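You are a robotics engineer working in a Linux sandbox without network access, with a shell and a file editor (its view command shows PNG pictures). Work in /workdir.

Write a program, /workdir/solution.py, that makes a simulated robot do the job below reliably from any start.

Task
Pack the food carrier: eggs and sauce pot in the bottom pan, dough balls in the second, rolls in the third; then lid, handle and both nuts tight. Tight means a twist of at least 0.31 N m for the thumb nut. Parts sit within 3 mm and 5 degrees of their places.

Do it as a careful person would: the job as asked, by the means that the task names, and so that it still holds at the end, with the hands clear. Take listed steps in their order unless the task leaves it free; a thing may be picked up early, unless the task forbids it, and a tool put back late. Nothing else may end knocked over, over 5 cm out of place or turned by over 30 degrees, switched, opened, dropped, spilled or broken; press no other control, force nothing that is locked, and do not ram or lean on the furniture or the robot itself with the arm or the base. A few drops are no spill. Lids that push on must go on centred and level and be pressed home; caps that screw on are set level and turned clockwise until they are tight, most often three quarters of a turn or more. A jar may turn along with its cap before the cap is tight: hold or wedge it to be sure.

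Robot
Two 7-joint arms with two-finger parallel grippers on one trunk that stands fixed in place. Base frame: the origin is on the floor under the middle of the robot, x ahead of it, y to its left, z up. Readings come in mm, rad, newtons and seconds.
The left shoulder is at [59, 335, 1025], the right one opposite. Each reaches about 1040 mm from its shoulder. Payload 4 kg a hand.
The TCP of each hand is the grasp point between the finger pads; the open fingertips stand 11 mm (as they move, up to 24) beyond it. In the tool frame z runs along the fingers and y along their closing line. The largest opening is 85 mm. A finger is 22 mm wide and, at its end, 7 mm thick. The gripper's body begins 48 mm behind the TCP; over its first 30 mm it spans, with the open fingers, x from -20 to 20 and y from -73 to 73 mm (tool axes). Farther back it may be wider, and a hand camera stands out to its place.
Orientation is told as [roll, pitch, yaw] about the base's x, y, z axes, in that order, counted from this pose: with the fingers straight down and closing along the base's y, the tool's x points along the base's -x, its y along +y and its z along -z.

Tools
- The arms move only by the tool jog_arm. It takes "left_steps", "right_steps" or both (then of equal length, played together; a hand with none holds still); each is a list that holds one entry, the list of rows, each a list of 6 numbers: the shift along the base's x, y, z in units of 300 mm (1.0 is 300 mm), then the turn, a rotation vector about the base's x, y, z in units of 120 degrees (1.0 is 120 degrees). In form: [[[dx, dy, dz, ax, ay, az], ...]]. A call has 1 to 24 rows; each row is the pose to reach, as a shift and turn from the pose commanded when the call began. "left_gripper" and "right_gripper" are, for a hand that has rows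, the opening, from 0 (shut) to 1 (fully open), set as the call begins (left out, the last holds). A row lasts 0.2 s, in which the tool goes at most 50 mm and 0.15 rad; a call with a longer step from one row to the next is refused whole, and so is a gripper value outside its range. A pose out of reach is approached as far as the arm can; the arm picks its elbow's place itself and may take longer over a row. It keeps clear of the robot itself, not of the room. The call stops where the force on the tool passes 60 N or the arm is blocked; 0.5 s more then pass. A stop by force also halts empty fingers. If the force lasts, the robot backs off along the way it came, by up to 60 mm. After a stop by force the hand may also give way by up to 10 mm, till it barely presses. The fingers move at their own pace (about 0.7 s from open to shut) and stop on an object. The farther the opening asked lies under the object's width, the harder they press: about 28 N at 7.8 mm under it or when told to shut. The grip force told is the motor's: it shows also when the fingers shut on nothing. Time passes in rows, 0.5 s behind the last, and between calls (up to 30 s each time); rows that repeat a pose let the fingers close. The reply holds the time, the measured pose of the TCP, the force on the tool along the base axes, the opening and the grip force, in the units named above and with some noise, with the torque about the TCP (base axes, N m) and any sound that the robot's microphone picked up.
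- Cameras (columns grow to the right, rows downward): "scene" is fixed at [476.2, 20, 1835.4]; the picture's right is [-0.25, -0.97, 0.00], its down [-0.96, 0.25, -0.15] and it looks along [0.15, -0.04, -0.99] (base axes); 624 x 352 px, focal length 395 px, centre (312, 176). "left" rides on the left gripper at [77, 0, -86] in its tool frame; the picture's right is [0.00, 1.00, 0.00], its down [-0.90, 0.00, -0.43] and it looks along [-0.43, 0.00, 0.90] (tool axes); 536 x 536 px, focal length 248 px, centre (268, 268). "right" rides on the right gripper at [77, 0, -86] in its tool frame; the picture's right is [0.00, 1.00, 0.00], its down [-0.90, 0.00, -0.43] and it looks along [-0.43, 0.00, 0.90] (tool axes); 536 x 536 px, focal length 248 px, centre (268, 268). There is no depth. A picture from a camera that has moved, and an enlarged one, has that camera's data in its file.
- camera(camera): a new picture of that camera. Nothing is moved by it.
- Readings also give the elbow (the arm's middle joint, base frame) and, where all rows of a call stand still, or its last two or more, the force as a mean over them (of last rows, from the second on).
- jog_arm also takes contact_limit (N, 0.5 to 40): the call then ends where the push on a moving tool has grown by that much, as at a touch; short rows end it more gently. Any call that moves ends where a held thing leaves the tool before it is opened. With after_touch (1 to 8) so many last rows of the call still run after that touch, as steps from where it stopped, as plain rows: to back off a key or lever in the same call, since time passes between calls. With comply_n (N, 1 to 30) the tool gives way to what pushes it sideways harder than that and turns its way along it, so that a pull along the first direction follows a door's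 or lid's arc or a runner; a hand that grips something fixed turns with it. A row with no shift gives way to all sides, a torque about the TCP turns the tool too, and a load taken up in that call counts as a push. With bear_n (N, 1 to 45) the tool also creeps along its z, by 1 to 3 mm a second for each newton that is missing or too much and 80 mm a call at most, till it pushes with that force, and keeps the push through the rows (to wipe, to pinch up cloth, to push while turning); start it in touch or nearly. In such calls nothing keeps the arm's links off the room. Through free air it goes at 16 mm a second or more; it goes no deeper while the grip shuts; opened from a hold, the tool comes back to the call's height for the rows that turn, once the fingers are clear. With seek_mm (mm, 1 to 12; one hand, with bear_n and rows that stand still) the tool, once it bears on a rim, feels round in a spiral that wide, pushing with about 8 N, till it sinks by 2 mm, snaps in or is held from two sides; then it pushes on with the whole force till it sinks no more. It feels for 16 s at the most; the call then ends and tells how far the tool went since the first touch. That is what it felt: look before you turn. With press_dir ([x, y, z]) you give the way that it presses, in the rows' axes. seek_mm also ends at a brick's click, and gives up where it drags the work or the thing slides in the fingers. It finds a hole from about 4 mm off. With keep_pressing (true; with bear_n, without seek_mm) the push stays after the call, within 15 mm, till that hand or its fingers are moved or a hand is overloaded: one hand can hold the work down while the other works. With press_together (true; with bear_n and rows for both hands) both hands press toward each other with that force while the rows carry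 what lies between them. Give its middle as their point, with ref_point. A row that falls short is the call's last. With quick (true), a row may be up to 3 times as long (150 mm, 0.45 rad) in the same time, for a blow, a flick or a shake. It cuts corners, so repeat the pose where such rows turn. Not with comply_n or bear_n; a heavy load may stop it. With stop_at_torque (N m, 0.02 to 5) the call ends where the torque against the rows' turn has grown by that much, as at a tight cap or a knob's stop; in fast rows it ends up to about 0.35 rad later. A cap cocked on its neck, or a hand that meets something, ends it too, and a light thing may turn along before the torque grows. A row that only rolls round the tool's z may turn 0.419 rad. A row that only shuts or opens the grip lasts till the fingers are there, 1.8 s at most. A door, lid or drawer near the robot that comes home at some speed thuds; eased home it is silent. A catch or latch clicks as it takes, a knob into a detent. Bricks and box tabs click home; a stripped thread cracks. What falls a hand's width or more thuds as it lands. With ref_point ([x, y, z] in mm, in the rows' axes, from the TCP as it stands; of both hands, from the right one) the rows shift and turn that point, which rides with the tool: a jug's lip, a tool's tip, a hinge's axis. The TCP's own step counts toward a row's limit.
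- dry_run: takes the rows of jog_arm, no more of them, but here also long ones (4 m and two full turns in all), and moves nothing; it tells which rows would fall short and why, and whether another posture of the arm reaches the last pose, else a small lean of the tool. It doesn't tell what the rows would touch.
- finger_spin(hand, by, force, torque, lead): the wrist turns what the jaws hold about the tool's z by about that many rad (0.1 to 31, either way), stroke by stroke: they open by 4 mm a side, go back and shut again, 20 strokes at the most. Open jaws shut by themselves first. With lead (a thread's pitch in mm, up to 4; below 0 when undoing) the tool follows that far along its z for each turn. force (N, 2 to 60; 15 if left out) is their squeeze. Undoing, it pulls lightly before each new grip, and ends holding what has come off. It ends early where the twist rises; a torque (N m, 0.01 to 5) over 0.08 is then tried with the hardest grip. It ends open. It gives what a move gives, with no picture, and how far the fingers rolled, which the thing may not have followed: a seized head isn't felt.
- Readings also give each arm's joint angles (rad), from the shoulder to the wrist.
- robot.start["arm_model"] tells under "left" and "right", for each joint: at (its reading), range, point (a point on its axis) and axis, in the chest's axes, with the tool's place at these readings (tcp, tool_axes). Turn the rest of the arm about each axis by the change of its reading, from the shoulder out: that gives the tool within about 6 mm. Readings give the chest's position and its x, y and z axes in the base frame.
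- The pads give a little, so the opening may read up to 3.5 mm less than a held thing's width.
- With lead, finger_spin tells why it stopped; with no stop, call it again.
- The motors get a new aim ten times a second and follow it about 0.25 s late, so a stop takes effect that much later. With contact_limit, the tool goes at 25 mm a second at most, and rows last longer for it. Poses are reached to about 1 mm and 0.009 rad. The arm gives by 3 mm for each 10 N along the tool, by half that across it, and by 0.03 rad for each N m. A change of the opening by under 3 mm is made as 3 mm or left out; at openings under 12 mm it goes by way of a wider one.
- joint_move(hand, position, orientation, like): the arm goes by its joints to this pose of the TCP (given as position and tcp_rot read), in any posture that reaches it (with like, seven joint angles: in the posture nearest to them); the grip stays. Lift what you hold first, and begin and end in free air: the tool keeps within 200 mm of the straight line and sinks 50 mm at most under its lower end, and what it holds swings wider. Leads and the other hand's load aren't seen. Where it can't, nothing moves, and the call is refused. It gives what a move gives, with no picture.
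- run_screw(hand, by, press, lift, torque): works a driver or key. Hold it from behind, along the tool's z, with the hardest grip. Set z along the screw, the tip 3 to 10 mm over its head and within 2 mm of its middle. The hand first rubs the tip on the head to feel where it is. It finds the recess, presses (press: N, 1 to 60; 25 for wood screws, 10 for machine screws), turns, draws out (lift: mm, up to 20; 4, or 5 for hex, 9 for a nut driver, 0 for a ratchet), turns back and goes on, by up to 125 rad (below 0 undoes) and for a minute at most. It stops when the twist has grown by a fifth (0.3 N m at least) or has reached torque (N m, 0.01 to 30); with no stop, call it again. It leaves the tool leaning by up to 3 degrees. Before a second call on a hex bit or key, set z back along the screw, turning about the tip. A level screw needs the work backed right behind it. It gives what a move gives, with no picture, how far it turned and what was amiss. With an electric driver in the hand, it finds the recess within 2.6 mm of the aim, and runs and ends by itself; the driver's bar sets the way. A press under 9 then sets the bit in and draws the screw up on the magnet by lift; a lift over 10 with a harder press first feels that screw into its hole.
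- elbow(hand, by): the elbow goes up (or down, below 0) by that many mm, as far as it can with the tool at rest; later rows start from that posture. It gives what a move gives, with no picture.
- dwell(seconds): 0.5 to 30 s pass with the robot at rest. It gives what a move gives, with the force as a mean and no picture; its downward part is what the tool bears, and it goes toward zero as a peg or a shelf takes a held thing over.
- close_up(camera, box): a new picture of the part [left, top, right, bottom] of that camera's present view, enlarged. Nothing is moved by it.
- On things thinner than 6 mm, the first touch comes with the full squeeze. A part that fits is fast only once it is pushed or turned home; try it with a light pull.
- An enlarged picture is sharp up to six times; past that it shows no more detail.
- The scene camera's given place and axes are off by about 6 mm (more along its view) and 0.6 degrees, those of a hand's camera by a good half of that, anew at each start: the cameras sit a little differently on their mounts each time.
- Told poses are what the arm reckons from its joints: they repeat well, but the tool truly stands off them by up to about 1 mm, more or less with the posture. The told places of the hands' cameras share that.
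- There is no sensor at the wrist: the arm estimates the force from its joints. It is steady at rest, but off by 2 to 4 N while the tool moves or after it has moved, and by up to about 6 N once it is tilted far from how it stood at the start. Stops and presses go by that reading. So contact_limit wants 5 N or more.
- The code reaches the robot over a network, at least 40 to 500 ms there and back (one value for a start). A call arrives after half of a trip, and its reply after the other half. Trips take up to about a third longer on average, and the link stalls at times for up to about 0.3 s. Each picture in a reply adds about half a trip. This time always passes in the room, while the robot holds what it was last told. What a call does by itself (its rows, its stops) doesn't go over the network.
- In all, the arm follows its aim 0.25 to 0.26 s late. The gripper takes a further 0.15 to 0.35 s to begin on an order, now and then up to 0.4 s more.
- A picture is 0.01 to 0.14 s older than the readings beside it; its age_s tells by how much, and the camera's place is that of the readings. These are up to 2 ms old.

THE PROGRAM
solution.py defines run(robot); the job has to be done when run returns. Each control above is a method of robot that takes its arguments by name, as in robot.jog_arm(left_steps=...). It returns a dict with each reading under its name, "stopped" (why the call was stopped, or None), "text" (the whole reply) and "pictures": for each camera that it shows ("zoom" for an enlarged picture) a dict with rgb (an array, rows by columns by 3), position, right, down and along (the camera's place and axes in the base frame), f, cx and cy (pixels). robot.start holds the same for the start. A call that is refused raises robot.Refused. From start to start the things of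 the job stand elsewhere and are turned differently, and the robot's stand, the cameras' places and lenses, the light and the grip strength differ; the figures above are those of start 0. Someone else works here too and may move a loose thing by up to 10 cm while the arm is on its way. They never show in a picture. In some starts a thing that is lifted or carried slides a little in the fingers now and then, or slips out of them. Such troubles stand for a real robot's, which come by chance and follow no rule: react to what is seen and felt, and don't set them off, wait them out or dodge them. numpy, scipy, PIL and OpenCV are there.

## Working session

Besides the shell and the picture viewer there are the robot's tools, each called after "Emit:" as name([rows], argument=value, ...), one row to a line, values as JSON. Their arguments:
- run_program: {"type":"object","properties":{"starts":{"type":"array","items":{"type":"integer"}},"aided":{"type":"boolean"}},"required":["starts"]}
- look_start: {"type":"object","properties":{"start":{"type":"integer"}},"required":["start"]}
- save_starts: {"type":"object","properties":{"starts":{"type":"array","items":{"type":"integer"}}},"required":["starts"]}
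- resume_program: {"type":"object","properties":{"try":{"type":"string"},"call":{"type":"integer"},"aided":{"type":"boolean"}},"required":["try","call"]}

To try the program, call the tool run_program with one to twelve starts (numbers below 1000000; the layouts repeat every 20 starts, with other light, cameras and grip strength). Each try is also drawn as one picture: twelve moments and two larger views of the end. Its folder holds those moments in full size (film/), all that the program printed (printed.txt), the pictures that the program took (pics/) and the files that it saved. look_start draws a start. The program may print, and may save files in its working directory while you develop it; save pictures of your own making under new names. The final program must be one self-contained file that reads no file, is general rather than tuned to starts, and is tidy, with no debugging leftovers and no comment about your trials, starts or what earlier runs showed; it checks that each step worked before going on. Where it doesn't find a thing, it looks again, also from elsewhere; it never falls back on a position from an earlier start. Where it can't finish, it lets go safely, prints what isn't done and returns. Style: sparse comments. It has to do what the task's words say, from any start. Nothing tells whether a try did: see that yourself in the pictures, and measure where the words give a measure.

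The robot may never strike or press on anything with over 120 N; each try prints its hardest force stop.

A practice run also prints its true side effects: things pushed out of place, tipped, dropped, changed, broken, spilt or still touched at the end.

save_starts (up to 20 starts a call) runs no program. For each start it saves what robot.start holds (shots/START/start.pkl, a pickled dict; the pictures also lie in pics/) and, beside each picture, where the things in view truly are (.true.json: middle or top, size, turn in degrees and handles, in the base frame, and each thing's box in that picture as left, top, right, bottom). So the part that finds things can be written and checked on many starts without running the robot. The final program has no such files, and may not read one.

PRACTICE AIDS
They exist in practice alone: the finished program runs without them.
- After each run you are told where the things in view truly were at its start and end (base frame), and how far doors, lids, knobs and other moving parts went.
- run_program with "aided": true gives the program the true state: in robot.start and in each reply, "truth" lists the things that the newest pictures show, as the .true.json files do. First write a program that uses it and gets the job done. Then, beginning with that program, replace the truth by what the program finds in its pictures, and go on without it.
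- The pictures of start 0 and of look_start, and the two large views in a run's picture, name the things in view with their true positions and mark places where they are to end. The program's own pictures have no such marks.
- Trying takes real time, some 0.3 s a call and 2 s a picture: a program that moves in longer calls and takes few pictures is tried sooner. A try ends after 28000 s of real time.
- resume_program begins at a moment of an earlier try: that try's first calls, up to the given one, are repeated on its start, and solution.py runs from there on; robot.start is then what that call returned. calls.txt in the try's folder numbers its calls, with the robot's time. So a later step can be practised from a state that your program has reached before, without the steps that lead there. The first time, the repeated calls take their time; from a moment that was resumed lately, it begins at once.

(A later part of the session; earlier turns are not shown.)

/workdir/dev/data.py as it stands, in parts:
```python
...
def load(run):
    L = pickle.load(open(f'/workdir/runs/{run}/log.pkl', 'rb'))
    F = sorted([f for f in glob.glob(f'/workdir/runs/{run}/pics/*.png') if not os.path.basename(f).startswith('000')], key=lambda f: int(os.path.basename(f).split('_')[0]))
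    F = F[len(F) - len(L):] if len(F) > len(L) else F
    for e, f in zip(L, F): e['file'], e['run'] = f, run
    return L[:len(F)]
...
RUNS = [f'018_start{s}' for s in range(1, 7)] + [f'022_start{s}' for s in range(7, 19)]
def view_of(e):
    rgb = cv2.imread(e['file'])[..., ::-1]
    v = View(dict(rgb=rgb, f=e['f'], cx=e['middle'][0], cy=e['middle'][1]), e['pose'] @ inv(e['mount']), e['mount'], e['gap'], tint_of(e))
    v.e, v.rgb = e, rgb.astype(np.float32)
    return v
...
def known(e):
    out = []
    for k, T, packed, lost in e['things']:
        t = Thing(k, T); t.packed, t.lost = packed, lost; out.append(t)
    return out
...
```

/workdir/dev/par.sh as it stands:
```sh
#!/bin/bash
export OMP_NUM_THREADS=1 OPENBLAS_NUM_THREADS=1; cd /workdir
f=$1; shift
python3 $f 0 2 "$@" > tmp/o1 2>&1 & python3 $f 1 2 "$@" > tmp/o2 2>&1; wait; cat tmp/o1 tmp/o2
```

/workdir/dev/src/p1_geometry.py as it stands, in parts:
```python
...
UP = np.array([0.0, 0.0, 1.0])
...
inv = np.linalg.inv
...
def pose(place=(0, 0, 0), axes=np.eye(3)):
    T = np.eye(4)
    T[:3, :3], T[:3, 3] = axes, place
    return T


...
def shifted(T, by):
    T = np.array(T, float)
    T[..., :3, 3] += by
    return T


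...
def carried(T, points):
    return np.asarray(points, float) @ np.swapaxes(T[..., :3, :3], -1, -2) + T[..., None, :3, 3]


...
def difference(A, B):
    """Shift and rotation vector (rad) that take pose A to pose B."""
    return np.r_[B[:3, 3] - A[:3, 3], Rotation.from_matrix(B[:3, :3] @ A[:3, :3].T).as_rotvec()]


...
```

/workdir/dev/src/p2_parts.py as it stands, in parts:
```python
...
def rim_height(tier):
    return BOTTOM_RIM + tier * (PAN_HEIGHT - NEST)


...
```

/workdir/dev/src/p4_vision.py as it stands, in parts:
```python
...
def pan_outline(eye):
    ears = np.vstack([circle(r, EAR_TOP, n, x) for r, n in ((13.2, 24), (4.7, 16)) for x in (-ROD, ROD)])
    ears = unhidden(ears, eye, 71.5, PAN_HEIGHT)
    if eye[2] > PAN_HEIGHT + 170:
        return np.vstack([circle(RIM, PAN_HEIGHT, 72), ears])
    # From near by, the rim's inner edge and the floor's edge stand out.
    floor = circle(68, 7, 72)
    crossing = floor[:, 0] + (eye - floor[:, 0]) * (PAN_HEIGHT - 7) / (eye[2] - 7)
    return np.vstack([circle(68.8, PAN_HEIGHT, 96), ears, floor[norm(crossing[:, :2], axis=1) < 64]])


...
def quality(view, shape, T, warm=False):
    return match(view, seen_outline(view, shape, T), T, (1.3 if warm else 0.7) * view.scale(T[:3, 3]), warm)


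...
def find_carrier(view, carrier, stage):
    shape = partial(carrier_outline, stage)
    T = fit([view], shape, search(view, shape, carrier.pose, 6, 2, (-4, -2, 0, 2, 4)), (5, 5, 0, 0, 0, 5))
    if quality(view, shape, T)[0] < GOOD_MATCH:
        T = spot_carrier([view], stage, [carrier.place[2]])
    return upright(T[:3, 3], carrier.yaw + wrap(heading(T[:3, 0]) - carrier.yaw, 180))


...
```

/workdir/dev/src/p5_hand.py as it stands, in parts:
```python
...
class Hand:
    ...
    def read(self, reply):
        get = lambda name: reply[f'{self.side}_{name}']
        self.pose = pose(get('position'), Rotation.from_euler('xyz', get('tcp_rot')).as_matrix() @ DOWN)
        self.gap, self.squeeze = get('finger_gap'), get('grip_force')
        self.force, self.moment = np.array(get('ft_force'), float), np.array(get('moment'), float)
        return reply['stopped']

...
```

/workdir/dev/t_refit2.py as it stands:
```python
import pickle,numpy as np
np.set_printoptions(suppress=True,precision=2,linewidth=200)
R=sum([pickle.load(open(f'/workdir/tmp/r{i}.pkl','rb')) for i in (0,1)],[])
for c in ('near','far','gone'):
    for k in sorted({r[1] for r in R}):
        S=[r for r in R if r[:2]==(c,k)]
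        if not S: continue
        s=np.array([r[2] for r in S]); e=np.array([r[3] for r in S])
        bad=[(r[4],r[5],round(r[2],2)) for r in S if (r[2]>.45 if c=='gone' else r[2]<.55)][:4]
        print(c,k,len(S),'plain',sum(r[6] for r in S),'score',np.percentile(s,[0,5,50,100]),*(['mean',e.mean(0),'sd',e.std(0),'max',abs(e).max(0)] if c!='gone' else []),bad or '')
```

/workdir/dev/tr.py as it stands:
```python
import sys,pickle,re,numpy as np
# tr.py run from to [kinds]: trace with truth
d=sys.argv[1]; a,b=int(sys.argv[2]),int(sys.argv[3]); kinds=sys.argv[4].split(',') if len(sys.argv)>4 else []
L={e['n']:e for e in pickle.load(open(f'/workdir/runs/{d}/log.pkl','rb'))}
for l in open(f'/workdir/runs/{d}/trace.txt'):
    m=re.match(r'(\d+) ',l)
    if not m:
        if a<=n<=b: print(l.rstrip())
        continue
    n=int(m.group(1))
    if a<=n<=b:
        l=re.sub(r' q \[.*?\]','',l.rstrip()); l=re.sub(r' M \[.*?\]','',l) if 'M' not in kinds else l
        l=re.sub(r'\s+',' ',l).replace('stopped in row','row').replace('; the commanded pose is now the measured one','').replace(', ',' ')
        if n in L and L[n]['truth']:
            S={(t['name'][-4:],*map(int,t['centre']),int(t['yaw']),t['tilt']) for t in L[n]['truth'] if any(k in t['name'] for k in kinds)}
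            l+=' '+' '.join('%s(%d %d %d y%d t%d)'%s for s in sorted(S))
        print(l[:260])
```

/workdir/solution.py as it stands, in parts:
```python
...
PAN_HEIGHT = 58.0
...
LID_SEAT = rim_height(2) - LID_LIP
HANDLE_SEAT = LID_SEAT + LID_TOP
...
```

View /workdir/tmp/a.png

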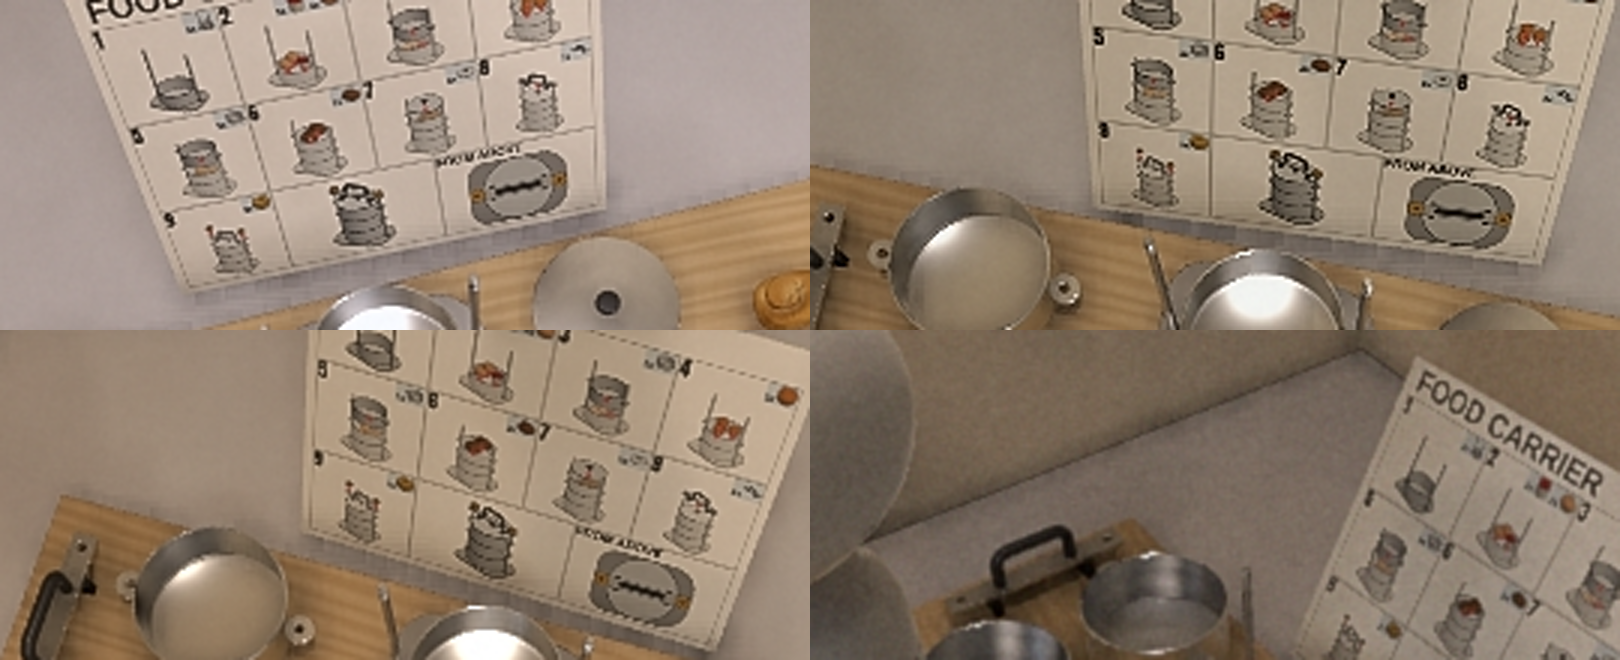

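```bash
cd /workdir; wc -l runs/018_start4/trace.txt; python3 dev/tr.py 018_start4 1 700 "bottom,nut,M" | grep -n -E "start_nut|tighten|leave" | awk 'NR%1==0' | cut -c1-230 | sed -n '14,22p;40,200p' | grep -v take_nut | head -70; python3 dev/tr.py 018_start4 1 700 "bottom" | grep -o -E "^[0-9]+|pan\([^)]*\)" | paste -sd' ' | grep -o -E "[0-9]+  ?pan\([^)]*\)" | awk '{k=$2$3$4$5; if(k!=l)print; l=k}' | paste -sd' '
```

```text
642 runs/018_start4/trace.txt
327:327 497.3 jog l run_nut_down/start_nut/line_up/settle 2 p [780.0 120.3 982.8] [ 0.2 29.9 -158.7] F [0.5 0.0 -0.3] M [0.03 0.33 -0.02] gap 28.8 31.1
328:328 498.4 jog l run_nut_down/start_nut/line_up/settle 2 p [780.9 119.5 982.2] [ -0.2 30.2 -158.9] F [0.0 0.0 0.3] M [-0.1 0.13 -0.06] gap 28.8 31.3
329:329 499.6 jog l run_nut_down/start_nut/line_up/settle 2 p [780.9 119.5 982.5] [ -0.1 30.2 -158.9] F [0.0 0.0 0.4] M [-0.1 0.14 -0.05] gap 28.8 31.2
330:330 None close_up left run_nut_down/start_nut/line_up/fit_held/look  nut(614 75 736 y-90 t0)  nut(790 124 963 y-39 t1)  pan(789 40 839 y-90 t0)
331:331 501.1 jog l run_nut_down/start_nut/line_up/settle 2 p [779.5 119.2 983.3] [ 0.2 29.9 -158.7] F [0.4 0.8 0.0] M [-0.26 0.25 -0.01] gap 28.8 30.8
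332:332 502.2 jog l run_nut_down/start_nut/line_up/settle 2 p [780.6 118.4 982.0] [ -0.2 29.5 -158.4] F [-0.9 0.7 0.4] M [-0.19 0.19 -0.19] gap 28.8 31.3
333:333 503.3 jog l run_nut_down/start_nut/line_up/settle 2 p [780.9 119.5 983.0] [ -0.1 30.2 -158.9] F [-0.2 0.5 -0.8] M [-0.2 0.15 -0.1] gap 28.8 30.7
334:334 None close_up left run_nut_down/start_nut/line_up/fit_held/look  nut(614 75 736 y-90 t0)  nut(790 124 963 y-39 t1)  pan(789 40 839 y-90 t0)
335:335 504.8 jog l run_nut_down/start_nut/line_up/settle 2 p [780.4 118.4 982.6] [ -0.1 30.2 -158.9] F [-0.3 0.9 -1.0] M [-0.31 0.19 -0.12] gap 28.8 30.3
433:433 695.5 jog r run_nut_down/start_nut/pick/set_gap 1 p [606.4 70.6 755.8] [ -0.2 30.1 -150.2] F [-2.3 0.7 -0.6] M [-0.2 -0.26 -0.12] gap 28.8 30.8
434:434 696.9 jog r run_nut_down/start_nut/pick/rise 3 p [606.6 70.2 786.5] [ -0.1 30. -150.2] F [-2.3 1.1 -2.7] M [-0.43 -0.55 -0.22] gap 28.8 31.1
435:435 701.3 jog r run_nut_down/start_nut/travel 17 p [803.7 -37.0 997.4] [ 0.3 30.2 -120.3] F [-3.2 1.4 -1.0] M [-0.62 -0.45 -0.26] gap 28.8 31.0
436:436 702.6 jog r run_nut_down/start_nut/line_up/settle 2 p [803.0 -36.4 982.5] [ -0.3 29.7 -120.6] F [-3.4 1.1 -0.1] M [-0.41 -0.25 -0.38] gap 28.8 30.8
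437:437 703.7 jog r run_nut_down/start_nut/line_up/settle 2 p [804.0 -37.0 983.1] [ 0.3 30.2 -119.8] F [-2.9 1.6 -0.1] M [-0.49 -0.28 -0.32] gap 28.8 30.8
438:438 705.0 jog r run_nut_down/start_nut/line_up/settle 2 p [803.2 -36.5 983.4] [ 0.1 29.9 -120.5] F [-1.8 0.8 -0.4] M [-0.28 -0.13 -0.1] gap 28.8 30.8
439:439 None close_up right run_nut_down/start_nut/line_up/fit_held/look  nut(782 135 938 y-21 t0)  nut(808 -29 963 y-60 t0)  pan(795 53 839 y-81 t0)
440:440 706.5 jog r run_nut_down/start_nut/line_up/settle 2 p [803.1 -36.6 982.3] [ 0. 29.9 -120.5] F [-1.8 1.2 -0.8] M [-0.31 -0.16 -0.11] gap 28.8 30.7
441:441 707.6 jog r run_nut_down/start_nut/line_up/settle 2 p [803.1 -36.6 982.4] [ 0. 30. -120.5] F [-1.9 1.3 -0.8] M [-0.33 -0.16 -0.11] gap 28.8 30.8
442:442 708.8 jog r run_nut_down/start_nut/line_up/settle 2 p [804.0 -36.6 982.8] [ 0. 29.9 -120.5] F [-2.3 1.5 -0.1] M [-0.39 -0.22 -0.16] gap 28.8 30.3
443:443 None close_up right run_nut_down/start_nut/line_up/fit_held/look  nut(782 135 938 y-21 t0)  nut(808 -29 963 y-60 t0)  pan(795 53 839 y-81 t0)
444:444 712.6 jog r run_nut_down/start_nut/lower 12 p [803.0 -36.5 961.6] [ -0.2 30. -121. ] F [-3.8 0.4 0.5] M [-0.19 -0.2 -0.28] gap 28.0 30.2 STOP row 12 (right hand): the force on the tool changed by as much as was asked; the
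530:530 890.1 jog r run_nut_down/leave_nut/set_gap 1 p [789.9 -26.8 957.0] [ 0.3 29.7 179. ] F [-2.4 1.3 -1.6] M [-0.42 -0.39 -0.19] gap 38.1 0.1
531:531 891.8 jog r run_nut_down/leave_nut/rise 4 p [790.2 -27.2 1016.4] [ 0.3 29.7 179. ] F [-1.9 2.2 -1.3] M [-0.59 -0.2 -0.1] gap 38.1 0.1
532:532 894.3 jog l tighten/travel 9 p [766.7 152.0 1001.7] [ -0.1 29.9 138. ] F [-0.1 1.1 1.4] M [-0.03 0.32 -0.21] gap 38.1 0.0
533:533 None close_up left tighten/look  nut(782 135 938 y-22 t0)  nut(803 -30 937 y111 t0)  pan(793 52 839 y-83 t0)
534:534 895.8 jog l tighten 2 p [775.7 141.9 1001.9] [ 0.1 30. 128. ] F [-0.3 0.4 2.8] M [-0.01 0.18 -0.23] gap 38.1 0.0
535:535 899.1 jog l tighten/lower 9 p [776.5 141.4 957.2] [ 0.1 30. 128. ] F [0.5 1.6 2.8] M [-0.11 0.18 -0.25] gap 38.1 0.1
536:536 901.1 jog l tighten/set_gap 1 p [776.4 141.0 957.3] [ 0. 30.1 128. ] F [2.3 -0.9 2.7] M [-0.07 0.26 -0.13] gap 28.8 30.5
537:537 903.9 jog r tighten/travel 10 p [798.0 -36.9 1002.8] [ -0.4 29.9 -128.1] F [-1.7 1.1 0.6] M [-0.53 -0.3 -0.14] gap 38.1 0.0
538:538 None close_up right tighten/look  nut(782 135 938 y-23 t0)  nut(803 -30 937 y111 t0)  pan(793 52 839 y-83 t0)
539:539 905.1 jog r tighten 1 p [796.9 -37.8 1003.0] [ 0.2 30.1 -128.8] F [-2.2 0.5 0.5] M [-0.4 -0.25 -0.09] gap 38.1 0.2
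540:540 907.9 jog r tighten/lower 10 p [796.2 -37.4 956.6] [ 0.2 30. -128.8] F [-2.8 2.1 0.8] M [-0.48 -0.24 -0.24] gap 38.1 0.1
541:541 909.2 jog r tighten/set_gap 1 p [797.1 -38.2 956.8] [ 0.2 30. -128.9] F [-1.7 -0.3 0.3] M [-0.5 -0.2 -0.21] gap 28.8 31.0
545:545 917.5 jog l tighten/stroke/swing 11 p [778.2 142.2 957.8] [ -0.3 29.9 112.7] F [2.9 -2.7 3.3] M [0.39 0.13 -0.02] gap 27.5 30.7
546:546 None close_up left tighten/stroke/look  nut(782 135 938 y-90 t0)  nut(803 -30 937 y117 t0)  pan(793 53 839 y-83 t0)
550:550 924.5 jog r tighten/stroke/swing 11 p [794.4 -26.0 957.7] [ -0.1 30.2 156.3] F [-0.6 0.3 -0.1] M [-0.24 -0.33 -0.13] gap 28.0 30.5
551:551 None close_up right tighten/stroke/look  nut(782 135 938 y-90 t0)  nut(803 -30 937 y43 t0)  pan(792 53 839 y-83 t0)
558:558 943.6 jog l tighten/stroke/swing 11 p [776.1 139.4 957.3] [ -0.1 30.4 134.9] F [4.6 -4.9 1.3] M [0.11 0.21 -0.12] gap 28.0 31.2
559:559 None close_up left tighten/stroke/look  nut(781 135 937 y-158 t0)  nut(803 -29 937 y43 t0)  pan(792 53 839 y-83 t0)
563:563 951.1 jog r tighten/stroke/swing 11 p [794.0 -29.2 957.0] [ 0.1 30.3 178.2] F [2.1 0.9 -1.3] M [-0.01 -0.2 0.03] gap 28.0 30.6
564:564 None close_up right tighten/stroke/look  nut(781 135 937 y-158 t0)  nut(803 -29 937 y-25 t0)  pan(792 53 839 y-83 t0)
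571:571 966.1 jog l tighten/stroke/swing 11 p [775.6 141.7 957.6] [ 0.5 30. 127.6] F [3.7 -4.6 1.2] M [0.11 0.02 -0.18] gap 30.1 30.7
572:572 None close_up left tighten/stroke/look  nut(781 135 937 y127 t0)  nut(803 -29 937 y-25 t0)  pan(792 53 839 y-82 t0)
576:576 974.6 jog r tighten/stroke/swing 11 p [795.0 -27.9 957.1] [ -0.1 30. 170.3] F [-4.7 2.3 -0.9] M [-0.19 -0.11 0.4] gap 27.5 30.5
577:577 None close_up right tighten/stroke/look  nut(781 135 937 y127 t0)  nut(802 -29 937 y-77 t0)  pan(792 53 839 y-82 t0)
584:584 991.9 jog l tighten/stroke/swing 11 p [777.4 142.2 957.2] [ 0.1 29.7 111.8] F [-0.9 -1.0 3.0] M [0.02 0.15 -0.21] gap 28.8 31.1
585:585 None close_up left tighten/stroke/look  nut(780 136 937 y51 t0)  nut(802 -29 937 y-77 t0)  pan(791 53 839 y-83 t0)
589:589 999.9 jog r tighten/stroke/swing 11 p [792.8 -28.8 957.1] [ -0.5 29.8 177.7] F [-0.7 -1.6 -0.7] M [-0.14 -0.11 -0.17] gap 28.8 30.6
590:590 None close_up right tighten/stroke/look  nut(780 136 937 y51 t0)  nut(802 -29 937 y-77 t0)  pan(791 53 839 y-83 t0)
597:597 1016.8 jog l tighten/stroke/swing 11 p [773.1 144.9 957.2] [ -0.2 29.9 126.2] F [-2.2 0.9 2.9] M [0.1 0.16 -0.08] gap 30.1 31.3
598:598 None close_up left tighten/stroke/look  nut(781 136 937 y-5 t0)  nut(802 -29 937 y-78 t0)  pan(791 53 839 y-83 t0)
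602:602 1024.3 jog r tighten/stroke/swing 11 p [794.2 -29.1 956.3] [ -0.4 29.9 177.9] F [-1.6 -1.7 -1.8] M [-0.42 -0.27 -0.03] gap 28.8 30.8
603:603 None close_up right tighten/stroke/look  nut(781 136 937 y-5 t0)  nut(802 -29 937 y-78 t0)  pan(791 53 839 y-83 t0)
610:610 1039.5 jog l tighten/stroke/swing 11 p [774.0 142.9 957.1] [ 0.4 30.4 131. ] F [-2.3 -0.5 1.4] M [-0.14 0.25 0.41] gap 28.8 30.7
611:611 None close_up left tighten/stroke/look  nut(781 136 937 y-21 t0)  nut(801 -29 937 y-78 t0)  pan(791 53 839 y-83 t0)
615:615 1046.9 jog r tighten/stroke/swing 11 p [794.7 -28.8 956.8] [ -0.2 29.6 176.7] F [0.3 -0.5 -1.8] M [-0.12 -0.16 -0.04] gap 28.8 30.9
616:616 None close_up right tighten/stroke/look  nut(781 136 937 y-21 t0)  nut(801 -29 937 y-78 t0)  pan(791 53 839 y-83 t0)
623:623 1061.6 jog l tighten/stroke/swing 11 p [776.8 144.4 956.8] [ 0.4 30.1 114.6] F [-0.5 2.3 1.7] M [-0.03 0.28 -0.09] gap 30.1 31.2
624:624 None close_up left tighten/stroke/look  nut(781 136 937 y-22 t0)  nut(801 -29 937 y-78 t0)  pan(791 53 839 y-83 t0)
628:628 1068.8 jog r tighten/stroke/swing 11 p [793.0 -28.8 956.8] [ -0.3 29.6 176.4] F [-2.6 1.7 -1.2] M [-0.31 -0.22 -0.11] gap 28.8 30.2
629:629 None close_up right tighten/stroke/look  nut(781 136 937 y-22 t0)  nut(801 -29 937 y-78 t0)  pan(791 53 839 y-83 t0)
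636:636 1084.1 jog l tighten/stroke/swing 11 p [776.0 146.2 956.8] [ 0.2 30. 113.5] F [-3.0 1.7 2.8] M [0.06 0.26 0.12] gap 30.1 30.9
637:637 None close_up left tighten/stroke/look  nut(781 136 937 y-22 t0)  nut(801 -29 937 y-78 t0)  pan(791 53 839 y-83 t0)
638:638 1086.2 jog l tighten/leave_nut/set_gap 1 p [776.0 146.2 956.8] [ 0.1 30. 113.3] F [-0.3 0.2 1.8] M [-0.06 0.06 -0.07] gap 38.1 0.1
639:639 1087.7 jog l tighten/leave_nut/rise 4 p [775.5 144.7 1016.9] [ 0.1 29.9 112.8] F [0.1 1.9 0.7] M [-0.17 0.13 -0.24] gap 38.1 0.0
640:640 1089.0 jog r tighten/leave_nut/set_gap 1 p [797.8 -37.9 956.9] [ 0.3 30.1 -107.6] F [-0.9 1.3 0.1] M [-0.45 -0.13 -0.13] gap 38.1 0.0
641:641 1090.3 jog r tighten/leave_nut/rise 4 p [796.1 -37.7 979.3] [ 0.5 30.1 -108. ] F [-0.8 1.1 0.6] M [-0.62 -0.07 0.04] gap 38.1 0.1 ['right hand out of reach approached as far as the arm can: row 2 (row 2: joint 4 at its end
5 pan(789 40 839 y-90 t0) 364 pan(789 41 839 y-89 t0) 379 pan(791 44 839 y-87 t0) 384 pan(791 45 839 y-87 t0) 389 pan(792 47 839 y-85 t0) 399 pan(792 48 839 y-85 t0) 409 pan(794 50 839 y-83 t0) 414 pan(794 51 839 y-83 t0) 419 pan(795 53 839 y-81 t0) 474 pan(794 53 839 y-82 t0) 504 pan(793 52 839 y-83 t0) 546 pan(793 53 839 y-83 t0) 551 pan(792 53 839 y-83 t0) 572 pan(792 53 839 y-82 t0) 585 pan(791 53 839 y-83 t0)
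```

```bash
cd /workdir; cat > tmp/t_seat.py <<'EOF'
exec(open('/workdir/dev/data.py').read())
def d6(A,B): return difference(A,B)*[1,1,1,57.3,57.3,57.3]
for run in RUNS[:6][int(sys.argv[1])::int(sys.argv[2])]:
    L=load(run); stage=0
    for i,e in enumerate(L):
        if 'check_seat' in e['tag']:
            stage+=1; kind=['pan','pan','lid','handle'][stage-1]
            seat=[rim_height(1)-PAN_HEIGHT,rim_height(2)-PAN_HEIGHT,LID_SEAT,HANDLE_SEAT][stage-1]
            v=view_of(e); c=[t for t in known(e) if t.kind=='carrier'][0]
            C=find_carrier(v,c,stage); S=C@pose(seat*UP)
            out=[]
            for dz in (0,-5):
                S2=shifted(S,dz*UP)
                T=fit([v],OUTLINES[kind],S2,(3,3,4,2,2,3*(kind!='lid')),(4,2.5,1.5,1))
                out+=[d6(S2,T).round(1),round(quality(v,OUTLINES[kind],T)[0],2)]
            print(run[-1],kind,round(carried(inv(S),[v.place])[0][2]),'car',round(quality(v,partial(carrier_outline,stage),C)[0],2),*out)
EOF
dev/par.sh tmp/t_seat.py
```

```text
1 pan 225 car 0.81 [-0.   0.7  2.1  1.2 -0.3 -0.3] 0.66 [-0.   0.7  6.9  1.2 -0.3 -0.3] 0.66
1 pan 226 car 0.67 [-0.9  0.8  1.5  1.3 -0.4 -0. ] 0.71 [-0.8  0.7  5.9  1.   0.1  0.1] 0.7
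5 pan 228 car 0.82 [ 0.1  0.7  2.1  1.1 -0.3 -0.1] 0.7 [0.2 0.9 5.7 0.7 1.  0.1] 0.67
5 pan 229 car 0.74 [-0.7  1.1 -0.2  1.9  1.7  0.9] 0.64 [-1.1  0.9  4.4  1.6  2.2  0.9] 0.56
5 lid 204 car 0.67 [ 0.5  0.3 -0.6 -0.2  0.2  0. ] 0.79 [ 0.5  0.3  4.4 -0.2  0.1  0. ] 0.79
5 handle 240 car 0.75 [ 0.  -0.  -0.9 -0.9 -0.  -0.1] 0.75 [ 0.  -0.   4.1 -1.  -0.  -0.1] 0.75
2 pan 226 car 0.75 [-0.8  0.7  2.1  1.1  1.  -0.3] 0.69 [-0.8  0.8  6.7  0.8  1.2 -0.3] 0.69
2 pan 225 car 0.72 [-1.2  0.3  1.7  0.7  1.2  0.3] 0.65 [-1.3  0.3  6.4  0.7  1.3  0.3] 0.65
2 lid 198 car 0.64 [ 0.3  0.3 -0.9 -0.2  0.  -0. ] 0.75 [ 0.3  0.3  4.1 -0.2  0.   0. ] 0.75
2 handle 238 car 0.73 [-0.3 -0.1 -0.3 -0.3  0.5 -0. ] 0.72 [-0.3 -0.1  4.7 -0.3  0.5 -0. ] 0.72
4 pan 230 car 0.77 [ 0.8  0.9  1.5  2.   0.1 -0.2] 0.57 [ 1.1  0.8  6.4  1.7 -0.5 -0.1] 0.57
4 pan 230 car 0.75 [ 0.2  1.4  1.8  0.7 -0.1  0.3] 0.55 [-0.2  1.2  5.3  1.6  0.9  0.4] 0.58
4 lid 194 car 0.69 [ 0.2 -0.2  0.2  0.8 -0.7 -0. ] 0.79 [ 0.2 -0.2  5.2  0.8 -0.7 -0. ] 0.79
4 handle 243 car 0.69 [ 0.4  0.2 -0.1 -1.  -0.6 -0.1] 0.72 [ 0.4  0.2  4.8 -1.1 -0.6 -0.1] 0.72
6 pan 235 car 0.78 [-1.3  0.8 -0.4  1.5  2.  -0.2] 0.59 [-1.3  0.8  4.6  1.4  1.9 -0.2] 0.59
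6 pan 236 car 0.66 [-1.7  0.6 -0.7  1.1  2.3 -0.3] 0.54 [-1.6  0.5  4.3  1.1  2.3 -0.3] 0.54
6 lid 201 car 0.72 [ 0.8  0.3 -1.1  0.1 -0.1 -0. ] 0.83 [ 0.8  0.3  3.9  0.1 -0.1  0. ] 0.83
6 handle 248 car 0.73 [-0.2  0.1 -0.7 -1.   0.2 -0.1] 0.74 [-0.2  0.1  4.2 -1.1  0.2 -0.1] 0.74
```

```bash
cd /workdir; sed -i 's/if eye\[2\] > PAN_HEIGHT + 170:/if eye[2] > PAN_HEIGHT + 195:/' dev/src/p4_vision.py; dev/par.sh tmp/t_seat.py | grep pan;  dev/par.sh dev/t_refit.py; python3 dev/t_refit2.py
```

```text
1 pan 225 car 0.81 [-0.   0.7  2.1  1.2 -0.3 -0.3] 0.66 [ 0.1  0.7  6.6  0.9  0.1 -0.2] 0.65
1 pan 226 car 0.67 [-0.9  0.8  1.5  1.3 -0.4 -0. ] 0.71 [-0.8  0.7  6.2  1.1 -0.3  0. ] 0.71
5 pan 228 car 0.82 [ 0.1  0.7  2.1  1.1 -0.3 -0.1] 0.7 [0.5 0.8 5.6 0.3 0.6 0.1] 0.67
5 pan 229 car 0.74 [-0.2  1.   1.6  1.2 -0.4  0.4] 0.7 [0.3 1.  5.2 0.4 0.4 0.6] 0.69
2 pan 226 car 0.75 [-0.8  0.7  2.1  1.1  1.  -0.3] 0.69 [-0.8  0.7  6.8  0.9  1.1 -0.3] 0.69
2 pan 225 car 0.72 [-1.2  0.3  1.7  0.7  1.2  0.3] 0.65 [-1.3  0.3  6.5  0.7  1.3  0.3] 0.66
4 pan 230 car 0.77 [ 1.   0.9  3.7  1.4 -0.9 -0.3] 0.7 [ 1.3  1.2  7.1  0.6 -0.2 -0.3] 0.71
4 pan 230 car 0.75 [ 0.2  1.4  1.8  0.7 -0.2  0.3] 0.7 [ 0.2  1.4  6.8  0.6 -0.2  0.2] 0.7
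6 pan 235 car 0.78 [-0.3  0.8  1.8  1.  -0.6 -0.4] 0.71 [-0.3  0.8  6.8  1.  -0.6 -0.4] 0.71
6 pan 236 car 0.66 [-0.5  0.8  1.8  1.  -0.6 -0.5] 0.69 [-0.5  0.8  6.8  1.  -0.5 -0.5] 0.69
near ball 32 plain 32 score [0.94 0.96 0.97 0.99] mean [ 0.43  0.18 -0.  ] sd [0.44 0.46 0.  ] max [1.42 1.13 0.  ] 
near egg 22 plain 22 score [0.9  0.9  0.94 0.97] mean [-0.02  1.68 -1.66] sd [0.2  0.51 0.99] max [0.43 2.56 3.47] 
near handle 10 plain 10 score [0.89 0.89 0.91 0.92] mean [ 0.65 -0.83  0.4 ] sd [0.46 0.61 0.24] max [1.37 2.12 0.77] 
near lid 8 plain 8 score [0.77 0.77 0.8  0.83] mean [ 0.5  -0.72 -0.  ] sd [0.28 0.45 0.  ] max [0.96 1.53 0.  ] 
near nut 18 plain 18 score [0.92 0.92 0.94 0.95] mean [ 0.94 -0.18 -6.53] sd [ 0.52  0.63 13.23] max [ 2.    1.6  14.98] 
near pan 20 plain 20 score [0.82 0.82 0.87 0.9 ] mean [1.14 0.51 0.1 ] sd [0.48 0.72 0.24] max [2.   1.7  0.54] 
near pot 12 plain 12 score [1. 1. 1. 1.] mean [ 0.77 -0.36 -0.  ] sd [0.29 0.27 0.  ] max [1.29 0.75 0.  ] 
near roll 20 plain 20 score [0.91 0.94 0.95 0.97] mean [-0.09 -0.76 -0.41] sd [0.45 0.41 0.85] max [0.98 1.57 1.52] 
far ball 199 plain 199 score [0.5  0.7  0.92 0.98] mean [-0.86 -0.79 -0.  ] sd [1.31 1.38 0.  ] max [4.7  4.07 0.  ] [('022_start15', 33, np.float64(0.5)), ('022_start15', 35, np.float64(0.5)), ('022_start16', 35, np.float64(0.51)), ('022_start18', 35, np.float64(0.55))]
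far egg 87 plain 87 score [0.63 0.79 0.92 0.97] mean [ 0.18  0.91 -2.84] sd [1.04 1.13 3.21] max [2.17 4.29 9.53] 
far handle 57 plain 57 score [0.76 0.79 0.86 0.92] mean [ 0.5  -0.89  0.09] sd [0.7  0.88 0.21] max [1.67 2.36 0.5 ] 
far lid 109 plain 109 score [0.72 0.75 0.86 0.92] mean [ 0.7  -0.65 -0.  ] sd [1.01 0.81 0.  ] max [2.97 3.84 0.  ] 
far nut 132 plain 132 score [0.85 0.89 0.92 0.97] mean [ 0.75 -0.29  0.48] sd [ 0.94  0.88 11.67] max [ 3.27  3.   14.97] 
far pan 76 plain 76 score [0.64 0.71 0.79 0.89] mean [ 0.13 -0.49 -0.02] sd [1.09 1.1  0.31] max [3.42 3.47 1.14] 
far pot 36 plain 36 score [1. 1. 1. 1.] mean [ 0.41 -0.06 -0.  ] sd [0.94 0.93 0.  ] max [2.39 2.73 0.  ] 
far roll 107 plain 107 score [0.63 0.82 0.92 0.98] mean [ 0.68 -1.39  0.29] sd [1.18 0.75 1.77] max [4.92 3.34 4.32] 
gone ball 52 plain 52 score [0. 0. 0. 0.] 
gone egg 37 plain 37 score [0. 0. 0. 0.] 
gone lid 9 plain 9 score [0.06 0.06 0.08 0.12] 
gone nut 11 plain 11 score [0.04 0.04 0.04 0.08] 
gone pan 45 plain 45 score [0.   0.01 0.07 0.19] 
gone pot 5 plain 5 score [0. 0. 0. 0.] 
gone roll 13 plain 13 score [0.   0.   0.   0.96] [('018_start1', 216, np.float64(0.96)), ('018_start1', 218, np.float64(0.54))]
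```

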